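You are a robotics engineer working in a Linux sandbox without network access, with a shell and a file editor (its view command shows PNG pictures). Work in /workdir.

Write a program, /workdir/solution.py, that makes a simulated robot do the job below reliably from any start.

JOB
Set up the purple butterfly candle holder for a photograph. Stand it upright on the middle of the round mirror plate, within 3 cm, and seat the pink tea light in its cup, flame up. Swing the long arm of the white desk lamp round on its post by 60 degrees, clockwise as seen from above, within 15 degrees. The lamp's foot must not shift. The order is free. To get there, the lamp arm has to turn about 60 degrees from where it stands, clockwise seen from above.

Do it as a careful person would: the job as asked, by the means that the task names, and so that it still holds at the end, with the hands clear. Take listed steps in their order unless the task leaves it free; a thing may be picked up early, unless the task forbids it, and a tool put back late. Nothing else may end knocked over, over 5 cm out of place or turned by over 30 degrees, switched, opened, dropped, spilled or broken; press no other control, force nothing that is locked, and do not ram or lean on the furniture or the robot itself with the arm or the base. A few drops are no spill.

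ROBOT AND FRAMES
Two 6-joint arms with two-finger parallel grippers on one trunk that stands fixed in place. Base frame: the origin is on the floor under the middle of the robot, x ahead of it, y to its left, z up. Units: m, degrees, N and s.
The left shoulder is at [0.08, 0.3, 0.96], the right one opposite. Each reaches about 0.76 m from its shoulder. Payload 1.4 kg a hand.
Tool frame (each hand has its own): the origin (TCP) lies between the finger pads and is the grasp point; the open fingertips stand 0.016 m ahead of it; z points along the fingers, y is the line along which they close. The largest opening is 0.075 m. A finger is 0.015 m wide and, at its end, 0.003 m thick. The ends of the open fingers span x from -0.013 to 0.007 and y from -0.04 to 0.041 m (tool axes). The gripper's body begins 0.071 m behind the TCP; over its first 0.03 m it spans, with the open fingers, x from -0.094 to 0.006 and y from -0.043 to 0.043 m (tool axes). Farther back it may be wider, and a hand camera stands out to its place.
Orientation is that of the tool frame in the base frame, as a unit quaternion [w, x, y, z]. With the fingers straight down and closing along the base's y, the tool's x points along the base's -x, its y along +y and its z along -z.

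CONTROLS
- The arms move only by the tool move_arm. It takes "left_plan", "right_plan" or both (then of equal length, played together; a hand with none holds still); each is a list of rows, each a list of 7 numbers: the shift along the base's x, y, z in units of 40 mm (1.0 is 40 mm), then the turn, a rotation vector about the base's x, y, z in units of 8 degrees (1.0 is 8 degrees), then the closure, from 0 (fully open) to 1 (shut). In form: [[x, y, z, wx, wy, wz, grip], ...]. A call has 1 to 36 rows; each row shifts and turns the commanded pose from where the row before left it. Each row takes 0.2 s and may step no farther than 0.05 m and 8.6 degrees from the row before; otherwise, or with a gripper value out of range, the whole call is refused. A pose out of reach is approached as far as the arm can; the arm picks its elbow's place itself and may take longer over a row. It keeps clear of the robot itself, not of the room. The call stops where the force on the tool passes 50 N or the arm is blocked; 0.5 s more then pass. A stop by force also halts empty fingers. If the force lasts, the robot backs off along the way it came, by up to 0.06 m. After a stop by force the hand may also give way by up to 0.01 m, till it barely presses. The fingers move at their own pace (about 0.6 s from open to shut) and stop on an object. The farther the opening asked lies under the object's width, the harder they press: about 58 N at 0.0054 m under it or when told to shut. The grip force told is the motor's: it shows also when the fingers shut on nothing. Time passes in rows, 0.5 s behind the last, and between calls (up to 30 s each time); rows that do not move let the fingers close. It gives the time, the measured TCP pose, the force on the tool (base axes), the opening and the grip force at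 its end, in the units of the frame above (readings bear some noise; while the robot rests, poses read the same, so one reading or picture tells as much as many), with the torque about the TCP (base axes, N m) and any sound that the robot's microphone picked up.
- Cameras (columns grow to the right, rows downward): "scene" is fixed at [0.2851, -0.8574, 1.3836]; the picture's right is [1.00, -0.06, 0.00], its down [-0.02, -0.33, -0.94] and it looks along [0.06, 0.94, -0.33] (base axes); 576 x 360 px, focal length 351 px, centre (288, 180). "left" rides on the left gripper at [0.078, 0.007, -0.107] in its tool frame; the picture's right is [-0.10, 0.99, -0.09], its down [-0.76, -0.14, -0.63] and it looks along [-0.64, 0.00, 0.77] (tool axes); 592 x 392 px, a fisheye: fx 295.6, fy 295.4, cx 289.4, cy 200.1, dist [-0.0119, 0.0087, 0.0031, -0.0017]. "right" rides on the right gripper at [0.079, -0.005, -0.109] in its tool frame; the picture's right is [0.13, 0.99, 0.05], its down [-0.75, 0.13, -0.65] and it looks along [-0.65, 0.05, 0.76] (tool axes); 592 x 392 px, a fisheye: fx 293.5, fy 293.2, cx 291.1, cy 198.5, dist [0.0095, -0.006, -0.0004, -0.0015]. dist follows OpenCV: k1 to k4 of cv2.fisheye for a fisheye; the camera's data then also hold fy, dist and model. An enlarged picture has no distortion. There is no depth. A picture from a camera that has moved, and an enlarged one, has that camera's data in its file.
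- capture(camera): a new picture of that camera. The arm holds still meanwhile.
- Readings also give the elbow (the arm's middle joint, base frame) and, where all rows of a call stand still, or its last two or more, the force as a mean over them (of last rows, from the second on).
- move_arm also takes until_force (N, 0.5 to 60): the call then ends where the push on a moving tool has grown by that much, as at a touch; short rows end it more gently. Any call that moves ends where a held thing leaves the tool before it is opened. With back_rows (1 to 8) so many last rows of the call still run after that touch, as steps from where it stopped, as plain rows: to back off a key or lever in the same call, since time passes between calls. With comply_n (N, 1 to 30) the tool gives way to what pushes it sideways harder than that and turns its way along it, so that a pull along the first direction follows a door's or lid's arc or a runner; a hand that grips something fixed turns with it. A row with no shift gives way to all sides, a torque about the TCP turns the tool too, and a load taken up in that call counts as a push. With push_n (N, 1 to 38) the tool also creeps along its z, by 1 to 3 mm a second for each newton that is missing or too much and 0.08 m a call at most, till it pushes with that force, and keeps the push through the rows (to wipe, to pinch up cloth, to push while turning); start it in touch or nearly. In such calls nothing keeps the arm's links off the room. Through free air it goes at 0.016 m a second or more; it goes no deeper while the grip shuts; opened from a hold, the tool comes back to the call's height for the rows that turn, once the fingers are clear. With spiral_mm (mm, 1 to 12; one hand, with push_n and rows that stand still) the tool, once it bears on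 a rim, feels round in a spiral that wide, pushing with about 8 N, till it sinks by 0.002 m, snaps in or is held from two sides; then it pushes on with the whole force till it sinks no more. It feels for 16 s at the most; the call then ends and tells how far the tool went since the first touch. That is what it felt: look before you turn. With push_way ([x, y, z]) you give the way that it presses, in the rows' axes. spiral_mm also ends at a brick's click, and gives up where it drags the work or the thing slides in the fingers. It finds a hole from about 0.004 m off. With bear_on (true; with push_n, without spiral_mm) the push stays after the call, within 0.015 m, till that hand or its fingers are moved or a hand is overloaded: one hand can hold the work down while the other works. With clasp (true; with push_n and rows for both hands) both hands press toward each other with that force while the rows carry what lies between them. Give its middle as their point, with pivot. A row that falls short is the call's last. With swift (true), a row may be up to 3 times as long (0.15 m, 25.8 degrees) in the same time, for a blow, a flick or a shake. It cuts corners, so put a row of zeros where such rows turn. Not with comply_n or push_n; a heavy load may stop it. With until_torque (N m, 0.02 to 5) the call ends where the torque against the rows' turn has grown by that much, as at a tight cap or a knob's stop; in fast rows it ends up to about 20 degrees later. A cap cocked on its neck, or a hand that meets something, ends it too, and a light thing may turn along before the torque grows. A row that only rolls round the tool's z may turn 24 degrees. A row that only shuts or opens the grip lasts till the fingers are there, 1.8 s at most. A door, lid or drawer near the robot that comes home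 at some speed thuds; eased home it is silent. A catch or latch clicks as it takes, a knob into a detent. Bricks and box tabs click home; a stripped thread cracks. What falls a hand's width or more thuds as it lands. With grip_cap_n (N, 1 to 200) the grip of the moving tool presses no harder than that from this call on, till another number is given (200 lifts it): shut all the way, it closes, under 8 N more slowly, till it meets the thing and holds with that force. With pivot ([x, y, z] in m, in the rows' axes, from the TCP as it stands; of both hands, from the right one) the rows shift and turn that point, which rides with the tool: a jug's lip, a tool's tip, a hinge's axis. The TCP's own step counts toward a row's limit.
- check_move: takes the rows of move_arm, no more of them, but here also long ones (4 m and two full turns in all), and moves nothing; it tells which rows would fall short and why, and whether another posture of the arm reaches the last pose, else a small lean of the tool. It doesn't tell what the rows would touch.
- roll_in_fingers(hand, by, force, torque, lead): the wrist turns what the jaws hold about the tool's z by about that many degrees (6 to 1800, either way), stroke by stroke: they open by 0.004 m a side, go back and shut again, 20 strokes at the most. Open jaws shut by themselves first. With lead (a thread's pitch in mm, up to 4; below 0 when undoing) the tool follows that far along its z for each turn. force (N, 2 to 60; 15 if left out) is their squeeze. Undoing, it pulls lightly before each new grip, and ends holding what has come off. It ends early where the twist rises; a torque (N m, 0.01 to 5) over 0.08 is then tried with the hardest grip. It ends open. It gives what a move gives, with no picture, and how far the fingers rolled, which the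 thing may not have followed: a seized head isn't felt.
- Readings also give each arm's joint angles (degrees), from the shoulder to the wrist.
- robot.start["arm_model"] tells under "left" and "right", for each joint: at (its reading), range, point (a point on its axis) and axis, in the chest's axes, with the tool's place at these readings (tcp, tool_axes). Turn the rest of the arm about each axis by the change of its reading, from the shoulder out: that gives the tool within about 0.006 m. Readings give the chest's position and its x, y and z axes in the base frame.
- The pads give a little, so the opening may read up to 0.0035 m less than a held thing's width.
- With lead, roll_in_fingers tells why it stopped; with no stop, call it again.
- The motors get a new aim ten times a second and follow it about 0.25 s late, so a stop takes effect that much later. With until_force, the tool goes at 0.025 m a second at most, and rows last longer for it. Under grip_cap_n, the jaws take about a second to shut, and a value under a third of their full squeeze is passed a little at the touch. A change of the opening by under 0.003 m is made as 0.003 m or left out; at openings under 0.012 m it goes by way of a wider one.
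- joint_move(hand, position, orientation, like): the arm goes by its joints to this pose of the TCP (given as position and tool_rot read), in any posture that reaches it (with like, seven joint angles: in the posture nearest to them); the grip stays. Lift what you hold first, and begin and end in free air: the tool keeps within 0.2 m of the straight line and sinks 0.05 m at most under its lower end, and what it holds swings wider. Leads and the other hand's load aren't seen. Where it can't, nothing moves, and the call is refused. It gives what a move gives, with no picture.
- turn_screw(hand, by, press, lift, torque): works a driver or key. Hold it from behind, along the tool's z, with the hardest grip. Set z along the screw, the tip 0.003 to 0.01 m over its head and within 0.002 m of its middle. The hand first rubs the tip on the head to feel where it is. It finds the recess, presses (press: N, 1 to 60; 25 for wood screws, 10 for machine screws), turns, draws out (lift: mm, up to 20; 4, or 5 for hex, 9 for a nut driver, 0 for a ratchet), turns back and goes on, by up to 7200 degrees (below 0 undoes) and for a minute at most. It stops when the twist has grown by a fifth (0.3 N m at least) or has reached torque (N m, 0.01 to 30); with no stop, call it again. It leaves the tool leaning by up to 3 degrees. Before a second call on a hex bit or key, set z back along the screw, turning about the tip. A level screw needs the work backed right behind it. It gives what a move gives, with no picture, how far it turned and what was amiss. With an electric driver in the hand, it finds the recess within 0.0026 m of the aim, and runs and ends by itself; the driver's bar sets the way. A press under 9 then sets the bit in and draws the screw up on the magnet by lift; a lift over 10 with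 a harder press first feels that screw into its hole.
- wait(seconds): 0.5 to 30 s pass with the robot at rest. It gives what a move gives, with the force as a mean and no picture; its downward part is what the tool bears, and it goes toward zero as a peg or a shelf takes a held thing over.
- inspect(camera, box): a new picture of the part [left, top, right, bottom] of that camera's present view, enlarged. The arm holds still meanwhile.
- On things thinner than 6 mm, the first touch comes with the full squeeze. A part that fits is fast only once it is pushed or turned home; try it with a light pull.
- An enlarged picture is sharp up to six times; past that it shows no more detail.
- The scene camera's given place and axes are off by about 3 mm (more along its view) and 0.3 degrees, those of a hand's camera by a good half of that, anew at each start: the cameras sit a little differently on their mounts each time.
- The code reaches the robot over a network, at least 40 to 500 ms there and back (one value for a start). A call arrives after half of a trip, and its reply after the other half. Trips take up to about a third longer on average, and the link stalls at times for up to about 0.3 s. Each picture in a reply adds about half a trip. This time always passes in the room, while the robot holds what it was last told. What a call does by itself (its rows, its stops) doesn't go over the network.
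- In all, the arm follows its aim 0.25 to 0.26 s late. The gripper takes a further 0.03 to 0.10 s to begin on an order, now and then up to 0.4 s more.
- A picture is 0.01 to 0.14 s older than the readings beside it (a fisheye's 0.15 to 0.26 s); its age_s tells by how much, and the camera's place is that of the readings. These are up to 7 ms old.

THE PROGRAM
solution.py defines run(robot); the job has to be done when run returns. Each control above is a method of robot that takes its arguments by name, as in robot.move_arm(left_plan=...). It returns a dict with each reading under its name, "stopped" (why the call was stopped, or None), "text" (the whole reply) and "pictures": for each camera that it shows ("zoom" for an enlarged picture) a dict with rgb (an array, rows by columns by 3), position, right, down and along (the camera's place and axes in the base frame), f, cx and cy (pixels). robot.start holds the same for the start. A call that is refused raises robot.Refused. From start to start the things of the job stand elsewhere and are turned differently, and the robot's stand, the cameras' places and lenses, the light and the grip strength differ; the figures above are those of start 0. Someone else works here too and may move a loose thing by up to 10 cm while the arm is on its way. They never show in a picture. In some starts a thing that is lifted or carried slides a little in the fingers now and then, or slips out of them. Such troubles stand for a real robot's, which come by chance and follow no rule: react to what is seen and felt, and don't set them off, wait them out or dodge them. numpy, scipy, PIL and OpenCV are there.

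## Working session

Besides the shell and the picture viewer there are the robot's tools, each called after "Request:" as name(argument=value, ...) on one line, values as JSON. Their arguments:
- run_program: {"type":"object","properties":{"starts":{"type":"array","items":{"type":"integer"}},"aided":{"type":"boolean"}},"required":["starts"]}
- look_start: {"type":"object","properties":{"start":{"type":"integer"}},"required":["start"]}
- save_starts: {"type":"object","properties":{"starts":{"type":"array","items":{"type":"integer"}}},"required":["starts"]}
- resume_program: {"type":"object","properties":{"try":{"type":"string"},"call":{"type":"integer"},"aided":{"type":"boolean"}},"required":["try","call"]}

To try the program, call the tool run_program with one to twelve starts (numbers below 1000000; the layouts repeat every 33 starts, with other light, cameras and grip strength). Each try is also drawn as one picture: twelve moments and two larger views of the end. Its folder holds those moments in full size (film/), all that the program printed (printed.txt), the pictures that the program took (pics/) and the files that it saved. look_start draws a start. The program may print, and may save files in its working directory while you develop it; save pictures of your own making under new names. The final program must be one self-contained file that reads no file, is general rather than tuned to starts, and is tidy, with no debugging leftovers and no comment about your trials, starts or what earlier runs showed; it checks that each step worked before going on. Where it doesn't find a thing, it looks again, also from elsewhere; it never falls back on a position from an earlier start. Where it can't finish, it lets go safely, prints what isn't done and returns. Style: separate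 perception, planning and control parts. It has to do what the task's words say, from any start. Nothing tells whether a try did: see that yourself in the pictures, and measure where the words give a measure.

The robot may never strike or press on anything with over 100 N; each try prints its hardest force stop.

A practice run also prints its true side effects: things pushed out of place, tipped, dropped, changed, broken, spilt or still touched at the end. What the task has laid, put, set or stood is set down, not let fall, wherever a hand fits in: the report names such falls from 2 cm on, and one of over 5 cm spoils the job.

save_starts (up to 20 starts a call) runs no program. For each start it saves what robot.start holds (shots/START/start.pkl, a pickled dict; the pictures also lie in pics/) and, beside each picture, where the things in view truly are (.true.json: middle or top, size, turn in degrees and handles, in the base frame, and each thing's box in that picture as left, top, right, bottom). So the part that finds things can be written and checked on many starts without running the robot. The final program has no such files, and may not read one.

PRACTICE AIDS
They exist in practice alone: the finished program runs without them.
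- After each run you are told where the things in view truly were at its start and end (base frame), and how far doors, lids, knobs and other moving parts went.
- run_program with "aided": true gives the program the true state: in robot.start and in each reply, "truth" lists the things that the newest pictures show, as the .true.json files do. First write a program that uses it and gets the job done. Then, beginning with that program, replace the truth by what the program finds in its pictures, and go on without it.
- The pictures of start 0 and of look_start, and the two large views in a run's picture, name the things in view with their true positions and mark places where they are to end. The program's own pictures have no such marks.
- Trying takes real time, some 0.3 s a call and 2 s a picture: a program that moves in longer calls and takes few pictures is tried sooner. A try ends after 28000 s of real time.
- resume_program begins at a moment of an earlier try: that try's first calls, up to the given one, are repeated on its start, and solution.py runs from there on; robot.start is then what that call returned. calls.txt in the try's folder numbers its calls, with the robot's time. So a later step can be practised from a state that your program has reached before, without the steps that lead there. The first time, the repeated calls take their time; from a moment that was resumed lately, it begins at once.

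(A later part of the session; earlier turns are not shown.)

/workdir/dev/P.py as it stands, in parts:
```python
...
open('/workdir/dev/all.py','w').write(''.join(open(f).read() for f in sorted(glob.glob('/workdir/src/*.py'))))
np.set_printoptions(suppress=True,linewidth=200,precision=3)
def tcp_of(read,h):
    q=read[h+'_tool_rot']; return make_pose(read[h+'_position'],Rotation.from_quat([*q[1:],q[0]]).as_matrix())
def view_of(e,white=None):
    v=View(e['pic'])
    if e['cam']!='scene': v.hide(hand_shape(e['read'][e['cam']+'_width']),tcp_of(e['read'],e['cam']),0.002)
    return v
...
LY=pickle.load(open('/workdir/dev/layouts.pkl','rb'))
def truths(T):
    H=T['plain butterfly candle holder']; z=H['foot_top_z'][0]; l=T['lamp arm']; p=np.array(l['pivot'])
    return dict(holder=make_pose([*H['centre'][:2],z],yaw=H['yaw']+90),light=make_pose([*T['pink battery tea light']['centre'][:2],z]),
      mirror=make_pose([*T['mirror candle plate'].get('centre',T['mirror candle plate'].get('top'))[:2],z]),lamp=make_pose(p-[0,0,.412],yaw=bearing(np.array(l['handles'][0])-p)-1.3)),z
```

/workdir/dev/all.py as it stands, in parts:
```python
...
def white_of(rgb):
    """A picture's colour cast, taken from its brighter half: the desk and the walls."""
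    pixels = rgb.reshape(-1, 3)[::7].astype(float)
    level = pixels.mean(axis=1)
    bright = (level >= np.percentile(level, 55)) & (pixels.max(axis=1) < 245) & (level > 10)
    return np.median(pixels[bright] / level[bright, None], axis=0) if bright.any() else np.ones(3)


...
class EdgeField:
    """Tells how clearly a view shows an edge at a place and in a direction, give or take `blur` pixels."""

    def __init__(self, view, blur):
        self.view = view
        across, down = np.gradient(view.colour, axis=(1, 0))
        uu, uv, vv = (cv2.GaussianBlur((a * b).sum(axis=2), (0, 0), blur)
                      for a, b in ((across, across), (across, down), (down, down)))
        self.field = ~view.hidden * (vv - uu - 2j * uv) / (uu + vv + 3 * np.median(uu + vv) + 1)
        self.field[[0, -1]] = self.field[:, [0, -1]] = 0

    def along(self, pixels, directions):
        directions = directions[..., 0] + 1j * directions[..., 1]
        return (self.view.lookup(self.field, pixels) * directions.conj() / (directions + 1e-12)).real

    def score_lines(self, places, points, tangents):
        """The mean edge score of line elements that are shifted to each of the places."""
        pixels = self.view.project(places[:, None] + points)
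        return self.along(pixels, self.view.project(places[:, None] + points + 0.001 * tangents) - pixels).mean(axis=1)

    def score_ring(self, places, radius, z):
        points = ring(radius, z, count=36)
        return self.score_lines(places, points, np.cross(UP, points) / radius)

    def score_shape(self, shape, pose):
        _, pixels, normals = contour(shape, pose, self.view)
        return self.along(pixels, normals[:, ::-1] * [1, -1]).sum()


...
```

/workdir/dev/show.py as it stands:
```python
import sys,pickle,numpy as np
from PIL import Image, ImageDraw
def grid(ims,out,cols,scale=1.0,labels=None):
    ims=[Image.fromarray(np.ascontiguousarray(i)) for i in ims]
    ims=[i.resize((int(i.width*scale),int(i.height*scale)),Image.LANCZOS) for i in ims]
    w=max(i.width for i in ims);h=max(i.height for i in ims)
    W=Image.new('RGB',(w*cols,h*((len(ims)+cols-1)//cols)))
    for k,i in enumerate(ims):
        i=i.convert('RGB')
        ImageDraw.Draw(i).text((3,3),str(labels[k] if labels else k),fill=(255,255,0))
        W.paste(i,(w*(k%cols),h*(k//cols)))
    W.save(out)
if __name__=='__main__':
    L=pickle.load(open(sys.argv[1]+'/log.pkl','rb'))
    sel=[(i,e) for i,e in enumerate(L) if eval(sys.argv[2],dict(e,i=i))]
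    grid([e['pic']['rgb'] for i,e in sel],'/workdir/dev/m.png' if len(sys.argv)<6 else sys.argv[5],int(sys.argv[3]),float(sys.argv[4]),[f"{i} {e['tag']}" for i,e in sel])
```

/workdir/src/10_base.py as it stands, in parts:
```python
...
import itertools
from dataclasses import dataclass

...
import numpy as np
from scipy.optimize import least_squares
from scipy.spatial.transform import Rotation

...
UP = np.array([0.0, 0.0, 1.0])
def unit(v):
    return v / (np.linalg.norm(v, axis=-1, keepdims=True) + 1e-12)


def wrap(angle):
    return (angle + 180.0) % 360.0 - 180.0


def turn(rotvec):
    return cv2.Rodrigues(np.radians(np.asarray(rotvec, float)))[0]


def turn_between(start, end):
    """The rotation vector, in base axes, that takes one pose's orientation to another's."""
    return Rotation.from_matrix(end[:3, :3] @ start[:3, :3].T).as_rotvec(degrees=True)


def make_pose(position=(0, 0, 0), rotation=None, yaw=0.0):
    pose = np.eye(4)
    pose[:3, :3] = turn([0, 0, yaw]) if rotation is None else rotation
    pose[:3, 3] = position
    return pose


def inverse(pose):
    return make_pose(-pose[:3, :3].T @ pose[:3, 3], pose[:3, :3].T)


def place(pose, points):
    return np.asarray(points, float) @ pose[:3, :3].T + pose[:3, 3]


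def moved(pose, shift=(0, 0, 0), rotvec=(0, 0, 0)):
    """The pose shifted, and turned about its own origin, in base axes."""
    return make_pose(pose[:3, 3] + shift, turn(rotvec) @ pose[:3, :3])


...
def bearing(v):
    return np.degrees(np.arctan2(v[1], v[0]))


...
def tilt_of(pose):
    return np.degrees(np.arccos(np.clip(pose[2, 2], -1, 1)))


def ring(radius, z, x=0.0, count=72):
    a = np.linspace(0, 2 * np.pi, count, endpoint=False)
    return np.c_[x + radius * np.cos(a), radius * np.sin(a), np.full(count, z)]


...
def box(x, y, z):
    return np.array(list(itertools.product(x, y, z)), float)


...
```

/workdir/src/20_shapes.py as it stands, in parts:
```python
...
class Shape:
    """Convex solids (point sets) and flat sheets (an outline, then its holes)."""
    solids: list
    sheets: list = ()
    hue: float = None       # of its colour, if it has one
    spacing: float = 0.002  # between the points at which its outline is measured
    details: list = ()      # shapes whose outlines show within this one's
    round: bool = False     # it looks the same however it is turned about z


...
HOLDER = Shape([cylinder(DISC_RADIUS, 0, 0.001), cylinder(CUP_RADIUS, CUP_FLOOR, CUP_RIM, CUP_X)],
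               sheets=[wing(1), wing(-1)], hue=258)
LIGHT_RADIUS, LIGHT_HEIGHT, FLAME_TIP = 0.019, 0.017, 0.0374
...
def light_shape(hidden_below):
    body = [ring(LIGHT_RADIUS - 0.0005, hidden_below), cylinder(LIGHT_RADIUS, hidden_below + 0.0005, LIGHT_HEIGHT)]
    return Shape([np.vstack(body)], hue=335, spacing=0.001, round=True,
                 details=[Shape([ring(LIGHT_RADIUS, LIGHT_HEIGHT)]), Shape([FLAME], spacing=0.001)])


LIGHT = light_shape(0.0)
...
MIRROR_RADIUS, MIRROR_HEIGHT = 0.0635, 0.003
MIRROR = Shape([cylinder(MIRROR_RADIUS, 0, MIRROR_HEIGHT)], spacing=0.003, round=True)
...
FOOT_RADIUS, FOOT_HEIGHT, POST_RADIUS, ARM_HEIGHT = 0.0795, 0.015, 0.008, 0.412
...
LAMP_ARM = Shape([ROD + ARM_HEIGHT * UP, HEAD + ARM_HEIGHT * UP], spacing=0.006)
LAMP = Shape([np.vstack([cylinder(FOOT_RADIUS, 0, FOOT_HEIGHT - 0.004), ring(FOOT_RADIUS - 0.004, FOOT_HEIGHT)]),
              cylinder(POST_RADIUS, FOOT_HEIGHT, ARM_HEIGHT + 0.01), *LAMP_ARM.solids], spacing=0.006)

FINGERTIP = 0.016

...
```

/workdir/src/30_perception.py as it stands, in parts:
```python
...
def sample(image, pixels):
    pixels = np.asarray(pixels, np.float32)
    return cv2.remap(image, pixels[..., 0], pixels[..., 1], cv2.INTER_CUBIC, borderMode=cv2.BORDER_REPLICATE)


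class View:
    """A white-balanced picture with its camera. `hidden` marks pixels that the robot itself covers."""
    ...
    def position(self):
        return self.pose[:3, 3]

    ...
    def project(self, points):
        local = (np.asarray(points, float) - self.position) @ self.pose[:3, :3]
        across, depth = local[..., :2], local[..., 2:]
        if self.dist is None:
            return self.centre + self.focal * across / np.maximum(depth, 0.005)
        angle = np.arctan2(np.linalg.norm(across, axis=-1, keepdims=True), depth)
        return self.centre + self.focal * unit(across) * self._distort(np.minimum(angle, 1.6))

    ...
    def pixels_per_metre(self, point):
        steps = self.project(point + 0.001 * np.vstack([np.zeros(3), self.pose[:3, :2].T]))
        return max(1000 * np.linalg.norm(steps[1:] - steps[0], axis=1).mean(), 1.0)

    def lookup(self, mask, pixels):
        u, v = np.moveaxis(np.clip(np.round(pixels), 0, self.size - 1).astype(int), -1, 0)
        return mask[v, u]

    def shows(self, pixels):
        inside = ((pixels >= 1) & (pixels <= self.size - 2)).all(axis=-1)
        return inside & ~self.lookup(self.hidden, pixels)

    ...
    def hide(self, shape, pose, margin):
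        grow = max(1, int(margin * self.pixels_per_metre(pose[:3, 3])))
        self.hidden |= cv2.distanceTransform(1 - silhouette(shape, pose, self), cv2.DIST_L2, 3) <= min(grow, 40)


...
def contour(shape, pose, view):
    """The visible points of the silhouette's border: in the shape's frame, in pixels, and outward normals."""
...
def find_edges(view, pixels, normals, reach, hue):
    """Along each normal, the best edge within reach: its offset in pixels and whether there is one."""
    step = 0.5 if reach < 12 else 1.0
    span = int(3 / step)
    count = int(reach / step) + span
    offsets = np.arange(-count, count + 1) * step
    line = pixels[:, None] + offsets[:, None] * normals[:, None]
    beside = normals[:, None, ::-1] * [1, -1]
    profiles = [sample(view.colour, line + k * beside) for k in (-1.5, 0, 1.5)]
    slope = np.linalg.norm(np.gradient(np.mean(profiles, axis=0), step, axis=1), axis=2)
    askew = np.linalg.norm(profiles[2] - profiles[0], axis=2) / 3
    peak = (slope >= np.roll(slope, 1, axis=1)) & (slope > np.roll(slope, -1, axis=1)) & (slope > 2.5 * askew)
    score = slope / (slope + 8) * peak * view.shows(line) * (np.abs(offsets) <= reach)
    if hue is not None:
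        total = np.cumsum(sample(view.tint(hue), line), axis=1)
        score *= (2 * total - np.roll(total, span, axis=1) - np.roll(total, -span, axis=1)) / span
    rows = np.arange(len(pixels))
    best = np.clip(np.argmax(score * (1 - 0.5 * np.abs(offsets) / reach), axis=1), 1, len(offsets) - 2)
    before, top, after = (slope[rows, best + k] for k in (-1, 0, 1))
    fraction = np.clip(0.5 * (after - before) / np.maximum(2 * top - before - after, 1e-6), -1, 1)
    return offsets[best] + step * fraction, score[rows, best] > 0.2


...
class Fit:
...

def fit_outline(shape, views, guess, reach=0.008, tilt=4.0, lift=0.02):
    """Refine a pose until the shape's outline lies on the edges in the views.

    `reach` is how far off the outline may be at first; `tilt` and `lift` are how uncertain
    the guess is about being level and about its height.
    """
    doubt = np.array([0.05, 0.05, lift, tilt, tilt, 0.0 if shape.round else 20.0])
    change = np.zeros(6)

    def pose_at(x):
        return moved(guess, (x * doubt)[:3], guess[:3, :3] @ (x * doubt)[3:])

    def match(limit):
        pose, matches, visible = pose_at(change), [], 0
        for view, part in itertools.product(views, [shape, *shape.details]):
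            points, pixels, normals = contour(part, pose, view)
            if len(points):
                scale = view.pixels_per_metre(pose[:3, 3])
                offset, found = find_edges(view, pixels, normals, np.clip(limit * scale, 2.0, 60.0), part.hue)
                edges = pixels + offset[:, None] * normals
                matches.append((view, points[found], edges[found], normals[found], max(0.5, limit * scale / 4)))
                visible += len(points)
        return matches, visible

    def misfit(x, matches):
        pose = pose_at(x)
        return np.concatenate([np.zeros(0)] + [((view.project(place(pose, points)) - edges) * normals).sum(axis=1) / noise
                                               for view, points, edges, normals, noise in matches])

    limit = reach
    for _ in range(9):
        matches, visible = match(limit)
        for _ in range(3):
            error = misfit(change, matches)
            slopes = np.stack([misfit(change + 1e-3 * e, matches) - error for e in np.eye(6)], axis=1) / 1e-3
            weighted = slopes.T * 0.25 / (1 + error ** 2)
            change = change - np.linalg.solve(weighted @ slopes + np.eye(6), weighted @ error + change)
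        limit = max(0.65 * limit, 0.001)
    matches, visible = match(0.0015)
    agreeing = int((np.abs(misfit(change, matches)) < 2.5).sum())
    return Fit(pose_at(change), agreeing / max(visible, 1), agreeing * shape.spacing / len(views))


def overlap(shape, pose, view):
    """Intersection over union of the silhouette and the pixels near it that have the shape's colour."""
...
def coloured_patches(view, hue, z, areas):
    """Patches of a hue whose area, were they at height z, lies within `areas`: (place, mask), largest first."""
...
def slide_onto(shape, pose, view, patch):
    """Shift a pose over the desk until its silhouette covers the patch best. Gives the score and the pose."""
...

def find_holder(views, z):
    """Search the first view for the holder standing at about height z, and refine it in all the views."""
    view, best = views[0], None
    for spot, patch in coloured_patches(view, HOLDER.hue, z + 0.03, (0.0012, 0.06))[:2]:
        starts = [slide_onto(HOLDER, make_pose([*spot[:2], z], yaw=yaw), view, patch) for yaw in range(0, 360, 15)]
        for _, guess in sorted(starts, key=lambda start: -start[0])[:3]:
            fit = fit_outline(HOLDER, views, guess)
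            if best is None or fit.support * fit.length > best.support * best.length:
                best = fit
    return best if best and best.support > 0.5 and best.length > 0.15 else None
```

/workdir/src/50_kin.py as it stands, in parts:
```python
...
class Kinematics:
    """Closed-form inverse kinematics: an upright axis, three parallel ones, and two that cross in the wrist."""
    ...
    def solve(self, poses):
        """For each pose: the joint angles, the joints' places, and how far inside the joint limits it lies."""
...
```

View /workdir/dev/m.png

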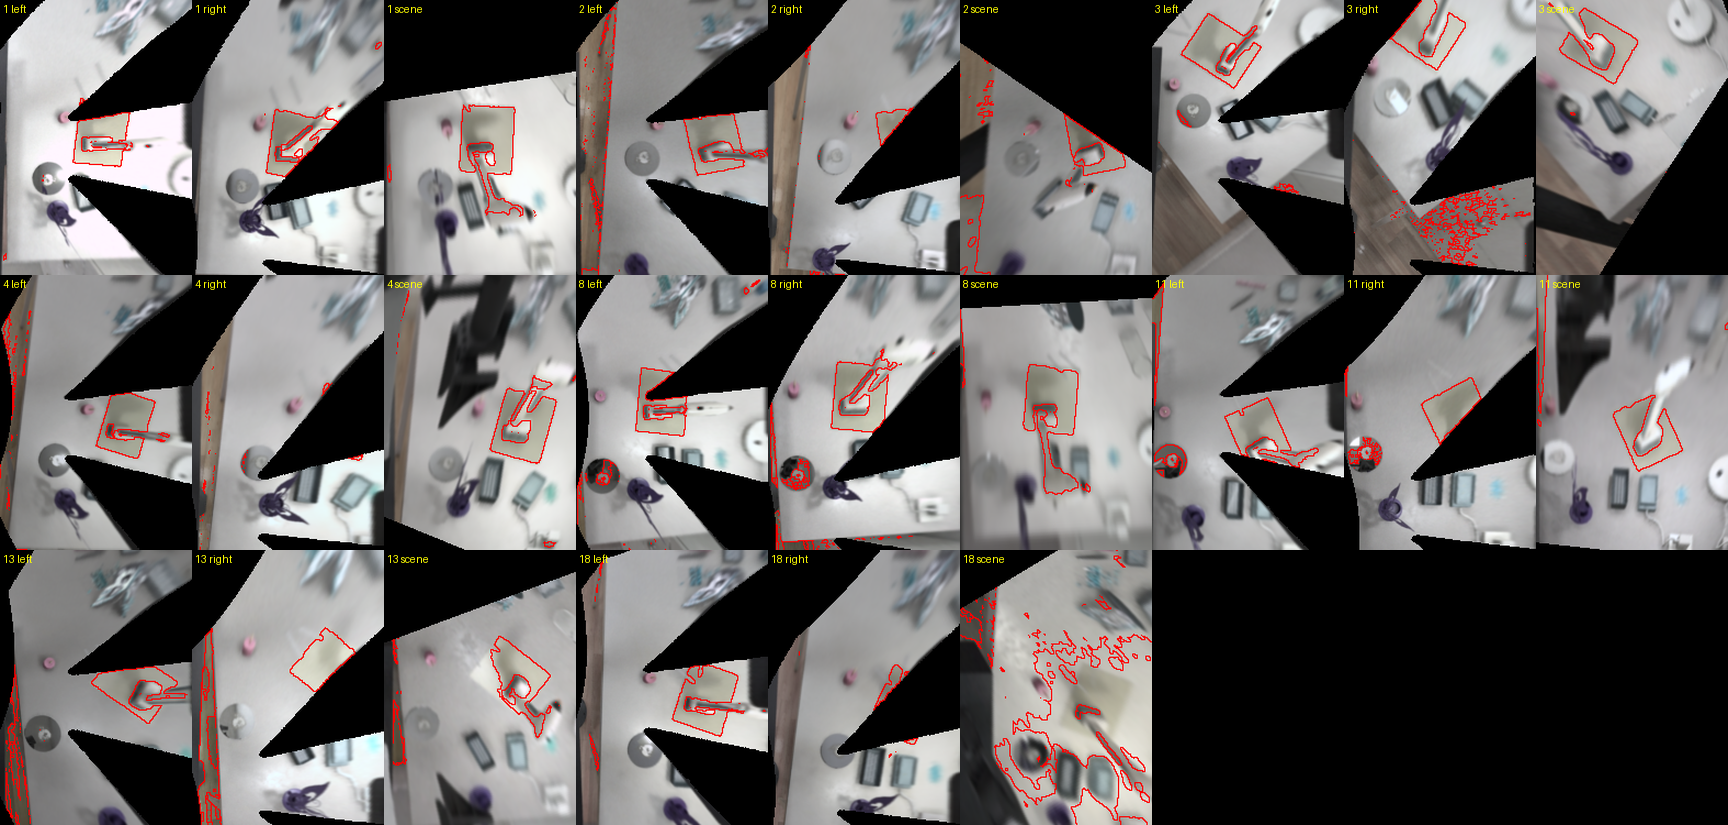

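```bash
cd /workdir && python - <<'E'
s=open('src/20_shapes.py').read()
s=s[:s.index("FINGERTIP = 0.016")]+'''OPEN = 0.075
# Sections through a finger, from its tip back: z, front x, back x and thickness, in the tool frame.
FINGER = [(0.0155, 0.006, -0.0046, 0.003), (0.0, 0.006, -0.0177, 0.0057), (-0.02, 0.006, -0.0316, 0.0107),
          (-0.038, 0.006, -0.056, 0.017), (-0.054, 0.006, -0.094, 0.021), (-0.072, 0.006, -0.094, 0.022)]


def finger_solids(opening, sections):
    def section(side, z, front, back, thickness):
        return box((front, back), (side * opening / 2, side * (opening / 2 + thickness)), (z,))

    return [np.vstack([section(side, *a), section(side, *b)]) for side in (1, -1) for a, b in zip(sections, sections[1:])]


def fingertips_shape(opening):
    return Shape(finger_solids(opening, FINGER[:3]), spacing=0.001, turns=False)


def hand_shape(opening):
    return Shape(finger_solids(opening, FINGER) + [box((0.006, -0.094), (-0.043, 0.043), (-0.071, -0.101))], spacing=0.006)


'''
s=s.replace("    round: bool = False     # it looks the same however it is turned about z","    turns: bool = True      # whether its turn about z has to be found").replace("round=True","turns=False")
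open('src/20_shapes.py','w').write(s)
s=open('src/30_perception.py').read()
s=s.replace("0.0 if shape.round else 20.0","20.0 * shape.turns")
# single view per fit
s=s.replace("def fit_outline(shape, views, guess","def fit_outline(shape, view, guess").replace("lies on the edges in the views.","lies on the edges in the view.")
a=s.index("    def match(limit):"); b=s.index("    limit = reach\n")
s=s[:a]+'''    def match(limit):
        pose, matches, visible = pose_at(change), [], 0
        for part in (shape, *shape.details):
            points, pixels, normals = contour(part, pose, view)
            offset, found = find_edges(view, pixels, normals, np.clip(limit * scale, 2.0, 60.0), part.hue)
            matches.append(np.c_[points, pixels + offset[:, None] * normals, normals / max(0.5, limit * scale / 4)][found])
            visible += len(points)
        return np.hsplit(np.vstack(matches), [3, 5]), visible

    def misfit(x, matches):
        points, edges, normals = matches
        return ((view.project(place(pose_at(x), points)) - edges) * normals).sum(axis=1)

'''+s[b:]
s=s.replace("    change = np.zeros(6)\n\n    def pose_at","    change = np.zeros(6)\n    scale = view.pixels_per_metre(place(guess, shape.solids[-1].mean(axis=0)))\n\n    def pose_at")
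s=s.replace("agreeing * shape.spacing / len(views))","agreeing * shape.spacing)")
s=s.replace('''    step = 0.5 if reach < 12 else 1.0
''','''    if len(pixels) == 0:
        return np.zeros(0), np.zeros(0, bool)
    step = 0.5 if reach < 12 else 1.0
''')
s=s[:s.index("def find_holder(")]
open('src/30_perception.py','w').write(s)
E
cat > src/35_search.py <<'E'
def best_fit(fits, support, length):
    good = [fit for fit in fits if fit.support >= support and fit.length >= length]
    return max(good, key=lambda fit: fit.support * fit.length, default=None)


def track_holder(view, guesses, reach=0.008):
    fits = [fit_outline(HOLDER, view, guess, reach) for guess in guesses]
    return best_fit([fit for fit in fits if overlap(HOLDER, fit.pose, view) > 0.45], 0.5, 0.12)


def find_holder(view, z):
    """Search a view for the holder standing at about height z."""
    guesses = []
    for spot, patch in coloured_patches(view, HOLDER.hue, z + 0.03, (0.0012, 0.06))[:2]:
        starts = [slide_onto(HOLDER, make_pose([*spot[:2], z], yaw=yaw), view, patch) for yaw in range(0, 360, 15)]
        guesses += [guess for _, guess in sorted(starts, key=lambda start: -start[0])[:3]]
    return track_holder(view, guesses)


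def track_light(view, guesses, reach=0.005, shape=LIGHT):
    body = replace(shape, details=())
    fits = [fit_outline(shape, view, fit_outline(body, view, guess, reach, tilt=0.5).pose, 0.002) for guess in guesses]
    return best_fit([fit for fit in fits if overlap(shape, fit.pose, view) > 0.6], 0.5, 0.08)


def find_light(view, z):
    """Search a view for the tea light standing at about height z."""
    patches = coloured_patches(view, LIGHT.hue, z + LIGHT_HEIGHT, (0.0004, 0.004))[:3]
    return track_light(view, [slide_onto(LIGHT, make_pose([*spot[:2], z]), view, patch)[1] for spot, patch in patches])


class EdgeField:
    """Tells how clearly a view shows an edge at a place and in a direction, give or take `blur` pixels."""

    def __init__(self, view, blur):
        self.view = view
        across, down = np.gradient(view.colour, axis=(1, 0))
        uu, uv, vv = (cv2.GaussianBlur((a * b).sum(axis=2), (0, 0), blur)
                      for a, b in ((across, across), (across, down), (down, down)))
        self.field = ~view.hidden * (vv - uu - 2j * uv) / (uu + vv + 3 * np.median(uu + vv) + 1)
        self.field[[0, -1]] = self.field[:, [0, -1]] = 0

    def along(self, pixels, directions):
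        directions = directions[..., 0] + 1j * directions[..., 1]
        return (self.view.lookup(self.field, pixels) * directions.conj() / (directions + 1e-12)).real

    def score_lines(self, places, points, tangents):
        """The mean edge score of line elements that are shifted to each of the places."""
        points = places[..., None, :] + points
        pixels = self.view.project(points)
        return self.along(pixels, self.view.project(points + 0.001 * tangents) - pixels).mean(axis=-1)

    def score_ring(self, places, radius, z):
        points = ring(radius, z, count=32)
        return self.score_lines(places, points, np.cross(UP, points) / radius)

    def score_post(self, places):
        heights = np.linspace(0.03, ARM_HEIGHT, 12)[:, None] * UP
        beside = POST_RADIUS * unit(np.cross(UP, places - self.view.position))
        return sum(self.score_lines(places + side * beside, heights, UP) for side in (1, -1)) / 2

    def score_shape(self, shape, pose):
        _, pixels, normals = contour(shape, pose, self.view)
        return self.along(pixels, normals[:, ::-1] * [1, -1]).sum() * shape.spacing


def desk_grid(xs, ys, z, spacing):
    x, y = np.meshgrid(np.arange(*xs, spacing), np.arange(*ys, spacing))
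    return np.dstack([x, y, np.full_like(x, z)])


def best_places(places, scores, count, apart=0.02):
    found = []
    for _ in range(count):
        found.append(places[np.unravel_index(np.argmax(scores), scores.shape)])
        scores = np.where(np.linalg.norm(places - found[-1], axis=-1) < apart, -np.inf, scores)
    return found


def track_mirror(view, guesses, reach=0.008):
    return best_fit([fit_outline(MIRROR, view, guess, reach, tilt=2, lift=0.01) for guess in guesses], 0.72, 0.16)


def find_mirror(view, z):
    """Search a hand's view for the mirror's round rim on the desk at height z."""
    places = desk_grid((0.1, 0.7), (-0.6, 0.6), z, 0.004)
    field = EdgeField(view, np.clip(0.002 * view.focal[0] / (view.position[2] - z), 1, 4))
    spots = best_places(places, field.score_ring(places, MIRROR_RADIUS, MIRROR_HEIGHT), 4)
    return track_mirror(view, [make_pose(spot) for spot in spots])


def agreement(scores, slack):
    """The sum of several views' scores, each of which may be some cells out of place."""
    return gaussian_filter(sum(maximum_filter(score, 2 * slack + 1, mode="wrap") for score in scores), slack / 2, mode="wrap")


def find_lamp(views, z):
    """Search the views for the lamp's post and foot on the desk at height z, then for its arm's bearing."""
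    fields = [EdgeField(view, 1.2) for view in views]
    places = desk_grid((0.35, 1.15), (-0.85, 0.85), z, 0.006)
    scores = [field.score_post(places) + field.score_ring(places, FOOT_RADIUS, FOOT_HEIGHT / 2) for field in fields]
    agreed = agreement(scores, 3)
    if agreed.max() < 0.6 * len(views):
        return None
    spot = best_places(places, agreed, 1)[0]
    near = np.linalg.norm(places - spot, axis=-1) < 0.03
    yaws, by_yaw = np.arange(0, 360, 2), []
    for field, score in zip(fields, scores):
        seen_at = best_places(places[near], score[near], 1)[0]
        by_yaw.append([field.score_shape(LAMP_ARM, make_pose(seen_at, yaw=yaw)) for yaw in yaws])
    return make_pose(spot, yaw=yaws[np.argmax(agreement(by_yaw, 2))])


def track_lamp(view, guess):
    """Measure the lamp in a view from before its head."""
    aside = [(0, 0, 0)] + [(0, y, z) for y, z in itertools.product((-0.02, 0.02), (-0.012, 0.012))]
    guesses = [guess @ make_pose(shift, yaw=yaw) for shift in aside for yaw in (-4, 4)]
    return best_fit([fit_outline(LAMP, view, guess, 0.012, tilt=0.1) for guess in guesses], 0.55, 0.45)


def find_mat(views, z):
    """The pale yellow mat on which the glue gun stands, or None."""
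    spacing = 0.01
    places = desk_grid((0.1, 1.0), (-0.8, 0.8), z, spacing)
    total, count = 0.0, 0.2
    for view in views:
        pixels = view.project(places)
        red, green, blue = cv2.split(sample(cv2.GaussianBlur(view.colour, (0, 0), 1.5), pixels))
        yellow = (np.minimum(red, green) - blue - np.abs(red - green)) / (green + 20)
        shown = view.shows(pixels) & (green > 60)
        total, count = total + shown * np.clip(yellow / 0.07, 0, 1), count + shown
    window = desk_grid((-0.18, 0.181), (-0.18, 0.181), 0, spacing)
    best, mat = 0.2, None
    for yaw in range(0, 180, 6):
        outside = (np.abs(window @ turn([0, 0, yaw]))[..., :2] - MAT_HALF_SIZE).max(axis=2)
        inner, border = outside < 0, (outside >= 0) & (outside < 0.03)
        scores = cv2.filter2D(total / count, -1, inner / inner.sum() - border / border.sum(), borderType=cv2.BORDER_CONSTANT)
        if scores.max() > best:
            best, mat = scores.max(), make_pose(best_places(places, scores, 1)[0], yaw=yaw)
    return mat


def camera_shift(view, tool, opening):
    """How far a hand's camera sits from its given place, in tool axes, judged by where it sees the fingertips."""
    fit = fit_outline(fingertips_shape(opening), view, tool, reach=0.006, tilt=0.0, lift=0.05)
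    return -place(inverse(tool), fit.pose[:3, 3]) if fit.support > 0.4 else np.zeros(3)


class Calibration:
    """How far an arm's joints stand from their readings, and the desk's height as that arm sees it.

    A Kalman filter on one fact: what stands on the desk is level and at the desk's height.
    """

    def __init__(self, kinematics, reading):
        self.kinematics = kinematics
        self.state = np.r_[np.zeros(6), reading[2, 3] - 0.12]
        self.doubt = np.diag(np.square([1.0, 1.5, 1.5, 2.0, 2.0, 2.0, 0.05]))
        shifts, _ = self._effects(reading, reading[:3, 3])
        self._update(np.c_[shifts, np.zeros(3)], np.zeros(3), np.full(3, 0.006))

    @property
    def desk(self):
        return self.state[6]

    def _effects(self, reading, point):
        pivots, axes = self.kinematics.joint_axes(reading)
        return np.radians(np.cross(axes, point - pivots)).T, axes.T

    def _update(self, slopes, error, noise):
        gain = self.doubt @ slopes.T @ np.linalg.inv(slopes @ self.doubt @ slopes.T + np.diag(np.square(noise)))
        self.state = self.state - gain @ error
        self.doubt = self.doubt - gain @ slopes @ self.doubt

    def learn(self, reading, seen, roughness):
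        """Take in a thing seen on the desk, and give its pose as it appears afterwards."""
        in_hand = inverse(self.true_pose(reading)) @ seen
        shifts, turns = self._effects(reading, seen[:3, 3])
        slopes = np.c_[np.vstack([turns[:2], shifts[2]]), [0, 0, -1]]
        error = np.r_[np.degrees(np.cross(UP, seen[:3, 2]))[:2], seen[2, 3] - self.desk]
        self._update(slopes, error, roughness * np.array([0.7, 0.7, 0.002]))
        return self.true_pose(reading) @ in_hand

    def true_pose(self, reading):
        error = np.eye(4)
        for pivot, axis, offset in zip(*self.kinematics.joint_axes(reading), self.state):
            rotation = turn(offset * axis)
            error = error @ make_pose(pivot - rotation @ pivot, rotation)
        return error @ reading

    def reading_at(self, pose):
        reading = pose
        for _ in range(3):
            reading = reading @ inverse(self.true_pose(reading)) @ pose
        return reading


E
python - <<'E'
s=open('/workdir/src/10_base.py').read()
s=s.replace("from dataclasses import dataclass","from dataclasses import dataclass, replace").replace("from scipy.optimize import least_squares\n","from scipy.ndimage import gaussian_filter, maximum_filter\n")
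s=s.replace('''def ring(''','''def yaw_of(pose):
    return bearing(pose[:3, 0])


def levelled(pose):
    return make_pose(pose[:3, 3], yaw=yaw_of(pose))


def raised(pose, height):
    return moved(pose, height * UP)


def distance(first, second):
    return np.linalg.norm(first[:3, 3] - second[:3, 3])


def ring(''',1)
open('/workdir/src/10_base.py','w').write(s)
s=open('/workdir/src/20_shapes.py').read()
s=s.replace("OPEN = 0.075\n","MAT_HALF_SIZE, GLUE_GUN_HEIGHT = (0.12, 0.095), 0.135\n\nOPEN = 0.075\n")
open('/workdir/src/20_shapes.py','w').write(s)
s=open('/workdir/src/50_kin.py').read()
s=s.rstrip('\n')+'''

    def joint_axes(self, pose):
        """A point on each joint's axis, and its direction."""
        shoulder, elbow, knuckle, wrist = self.solve([pose])[1][0]
        side = unit(np.cross(UP, wrist - self.base))
        return (np.array([self.base, shoulder, elbow, knuckle, wrist, wrist]),
                np.array([UP, side, side, side, unit(np.cross(side, wrist - knuckle)), pose[:3, 2]]))


'''
open('/workdir/src/50_kin.py','w').write(s)
E
cd dev && sed -i 's/^np.set_print/from scipy.optimize import least_squares\nnp.set_print/' P.py && cat > t12.py <<'E'
from P import *
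ims=[]
for s in (1,2,3,4,8,11,13,18):
    L=pickle.load(open(f'/workdir/runs/007_start{s}/log.pkl','rb')); T,z=truths(LY[s]); st=pickle.load(open(f'/workdir/shots/{s}/start.pkl','rb'))
    C={h:Calibration(Kinematics(st['arm_model'][h],make_pose(st['chest position'])),tcp_of(st,h)) for h in('left','right')}
    M={h:camera_shift(View(st['pictures'][h]),tcp_of(st,h),st[h+'_width']) for h in C}
    def cv(e):
        v=View(e['pic']); h=e['cam']
        if h in C:
            r=tcp_of(e['read'],h); t=C[h].true_pose(r); v.pose=t@make_pose(M[h])@inverse(r)@v.pose; v.hide(hand_shape(e['read'][h+'_width']),t,.002)
        return v
    o=[]
    for e in L[:2]:
        h=e['cam']
        for n,fn,ro in(('holder',find_holder,1),('mirror',find_mirror,2),('light',find_light,4)):
            f=fn(cv(e),C[h].desk)
            if f: p=C[h].learn(tcp_of(e['read'],h),f.pose,ro); o.append('%s%s %.2f %s %.1f'%(h[0],n[0],f.support,((p-T[n])[:3,3]*1000).round().astype(int),tilt_of(p)))
            else: o.append(h[0]+n[0]+' --')
    print(s,[round(1000*(c.desk-z)) for c in C.values()],*o,sep='|')
    d=np.mean([c.desk for c in C.values()]); t=time.time()
    m=find_mat([cv(e) for e in L[:3]],d); tm=L[0]['truth']['silicone glue mat']
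    print('   mat',((m[:3,3]-tm['centre'])*1000).round(),wrap(2*(yaw_of(m)-tm['yaw']))/2,end=' ')
    for vs in ([cv(L[2])],[cv(L[2])]+[cv(e) for e in L if e['tag']=='l'],[cv(e) for e in L if e['tag']=='l']):
        p=find_lamp(vs,d); print('lamp',p is not None and (((p-T['lamp'])[:3,3]*1000).round(),turn_between(T['lamp'],p)[2].round().item()),end=' ')
    print('%.1f'%(time.time()-t))
E
python t12.py
```

```text
1|[-7, -5]|lh 0.96 [-11  -5  -5] 0.6|lm 0.89 [ -4  -4 -10] 1.4|ll 0.74 [  3   0 -11] 2.3|rh 0.91 [  9 -14  -4] 0.6|rm 1.00 [ 21 -10  -6] 1.1|rl 0.66 [ 46   1 -14] 2.6
   mat [ -0. -15.  -7.] -3.0 lamp (array([ 20., -44.,  -6.]), 9.0) lamp (array([ 20., -14.,  -6.]), 11.0) lamp (array([20., -2., -6.]), 13.0) 3.3
2|[-5, -1]|lh 0.88 [  6 -10  -1] 0.2|lm 1.00 [ 2 -2 -4] 0.4|ll 0.78 [  9   2 -11] 1.6|rh 0.93 [ 1 -3 -1] 0.2|rm 0.93 [10 -1 -2] 0.7|rl 0.67 [ 21  14 -10] 1.9
   mat [ 8. -8. -4.] -5.0 lamp (array([ -6., -30.,  -3.]), 22.0) lamp (array([  6., -12.,  -3.]), -34.0) lamp (array([48.,  0., -3.]), -38.0) 3.2
3|[-3, 3]|lh 0.83 [ 3 -9 -2] 0.2|lm 1.00 [11  2 -4] 0.5|ll 0.64 [16  8 -5] 2.3|rh 0.80 [12 -4  2] 0.3|rm 0.90 [25 22  0] 0.8|rl 0.51 [27 11  8] 1.6
   mat [21.  3. -1.] -5.0 lamp (array([-6., 18., -0.]), -2.0) lamp (array([ 6., 12., -0.]), -4.0) lamp (array([60., 60., -0.]), -14.0) 3.2
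4|[-8, -3]|lh 0.92 [-5 -2 -6] 0.5|lm 1.00 [ 1  0 -8] 1.2|ll 0.74 [ 12   2 -16] 0.7|rh 0.89 [ 0  1 -2] 0.5|rm 1.00 [ 4  4 -4] 0.1|rl 0.64 [ 23  21 -14] 2.2
   mat [-1. -2. -6.] -3.0 lamp (array([24., 15., -5.]), -0.0) lamp (array([30.,  9., -5.]), 4.0) lamp (array([36.,  3., -5.]), 16.0) 3.3
8|[-5, -4]|lh 0.79 [ 2  1 -3] 0.4|lm 0.96 [ 1 -1 -7] 0.3|ll 0.81 [ 3  4 -6] 2.0|rh 0.92 [ 0  1 -3] 0.1|rm 1.00 [-2  0 -4] 0.8|rl 0.64 [-5  7 -6] 3.3
   mat [-2.  0. -4.] 0.0 lamp (array([  6., -15.,  -4.]), -2.0) lamp (array([12., -3., -4.]), 2.0) lamp (array([12.,  3., -4.]), 2.0) 3.3
11|[-5, -1]|lh 0.75 [-6 -6 -3] 0.3|lm 0.90 [-3 -3 -9] 0.4|ll 0.90 [ 2  2 -4] 4.5|rh 0.92 [-3  7 -1] 0.4|rm 0.77 [-11   7  -3] 0.2|rl 0.68 [-15   9  -2] 2.1
   mat [-3. 15. -4.] 0.0 lamp (array([ 9., 16., -3.]), 2.0) lamp (array([15.,  4., -3.]), -0.0) lamp (array([21.,  4., -3.]), -0.0) 3.1
13|[-7, -5]|lh 0.85 [-11 -27   2] 0.9|lm 0.99 [-16 -17  -7] 1.4|ll 0.83 [-14 -10 -17] 0.9|rh 0.88 [-1 -6 -4] 0.4|rm 0.78 [ 7  6 -6] 0.0|rl 0.66 [18 12 -7] 1.3
   mat [ 8.  0. -6.] -17.0 lamp (array([  6., -13.,  -6.]), 1.0) lamp (array([ 12., -13.,  -6.]), -3.0) lamp (array([96., 29., -6.]), -89.0) 3.2
18|[-7, -5]|lh 0.87 [18  2 -4] 0.2|lm 0.99 [ 9  2 -7] 0.2|ll 0.79 [  5   9 -12] 2.4|rh 0.86 [ -2 -13  -5] 0.1|rm 1.00 [ 9 -6 -3] 0.7|rl 0.67 [ 33  11 -13] 3.3
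   mat [19.  5. -6.] 3.0 lamp (array([ 43., -48.,  -6.]), 21.0) lamp (array([ 43., -12.,  -6.]), -35.0) lamp (array([49.,  6., -6.]), -37.0) 3.2
```

```bash
cd /workdir/dev && cat > t13.py <<'E'
from P import *
import P
# apparent distance: fisheye against zoom of the same moment
pairs=[]
for run in ('006_start24','006_start57','004_start34'):
    L=pickle.load(open(f'/workdir/runs/{run}/log.pkl','rb'))
    pairs+=[(a,b,find_holder,HOLDER) for a,b in zip(L,L[1:]) if a['box'] is None and b['box'] is not None and a['cam']==b['cam']!='scene'][:4]
L=pickle.load(open(f'/workdir/runs/005_start5/log.pkl','rb')); pairs+=[(L[18],L[19],find_light,LIGHT),(L[20],L[21],find_light,LIGHT)]
for a,b,fn,sh in pairs:
    o=[]
    f0=fn(view_of(b),.76)
    if not f0: continue
    for g in (1,2.2):
        d=[]
        for e in(a,b):
            v=view_of(e); v.colour=cv2.GaussianBlur((150*((e['pic']['rgb']/white_of(e['pic']['rgb']))/150)**g).astype(np.float32),(0,0),.8)
            f=fit_outline(sh,v,f0.pose,.003); d.append(np.linalg.norm(f.pose[:3,3]-v.position)*1000)
        o+=d
    print(fn.__name__,np.round(o,1))
for g in (1,2.2):
  o=[]
  for s in (1,2,3,4,8,11,13,18):
    L=pickle.load(open(f'/workdir/runs/007_start{s}/log.pkl','rb')); T,z=truths(LY[s])
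    for e in L[:2]:
        v=view_of(e); fs=[fn(v,z) for fn in(find_holder,find_mirror,find_light)]
        v.colour=cv2.GaussianBlur((150*((e['pic']['rgb']/white_of(e['pic']['rgb']))/150)**g).astype(np.float32),(0,0),.8)
        ps=[fit_outline(sh,v,f.pose,.003,3,.05).pose[:3,3] for sh,f in zip((HOLDER,MIRROR,LIGHT),fs)]
        rays=unit(np.array(ps)-v.position); d=np.linalg.norm(np.array(ps)-v.position,axis=1); tp=np.array([T[n][:3,3] for n in('holder','mirror','light')])
        r=least_squares(lambda x:np.r_[(unit(tp-v.position-x[:3])-rays@turn(x[3:]).T).ravel()/.002,x[:3]/.007],np.zeros(6))
        o.append(100*(d/np.linalg.norm(tp-v.position-r.x[:3],axis=1)-1))
  print(g,np.mean(o,0),np.std(o,0))
E
python t13.py
```

```text
find_holder [305.5 305.1 304.4 305. ]
find_holder [284.7 283.9 283.7 283.8]
find_holder [282.3 282.3 281.8 282.2]
find_holder [283.  282.5 282.1 282.4]
find_light [273.  267.8 272.6 267.9]
find_light [204.9 203.7 204.3 203.2]
1 [0.802 1.742 3.24 ] [0.563 0.778 1.402]
2.2 [-0.049  1.46   2.419] [0.559 0.806 0.944]
```

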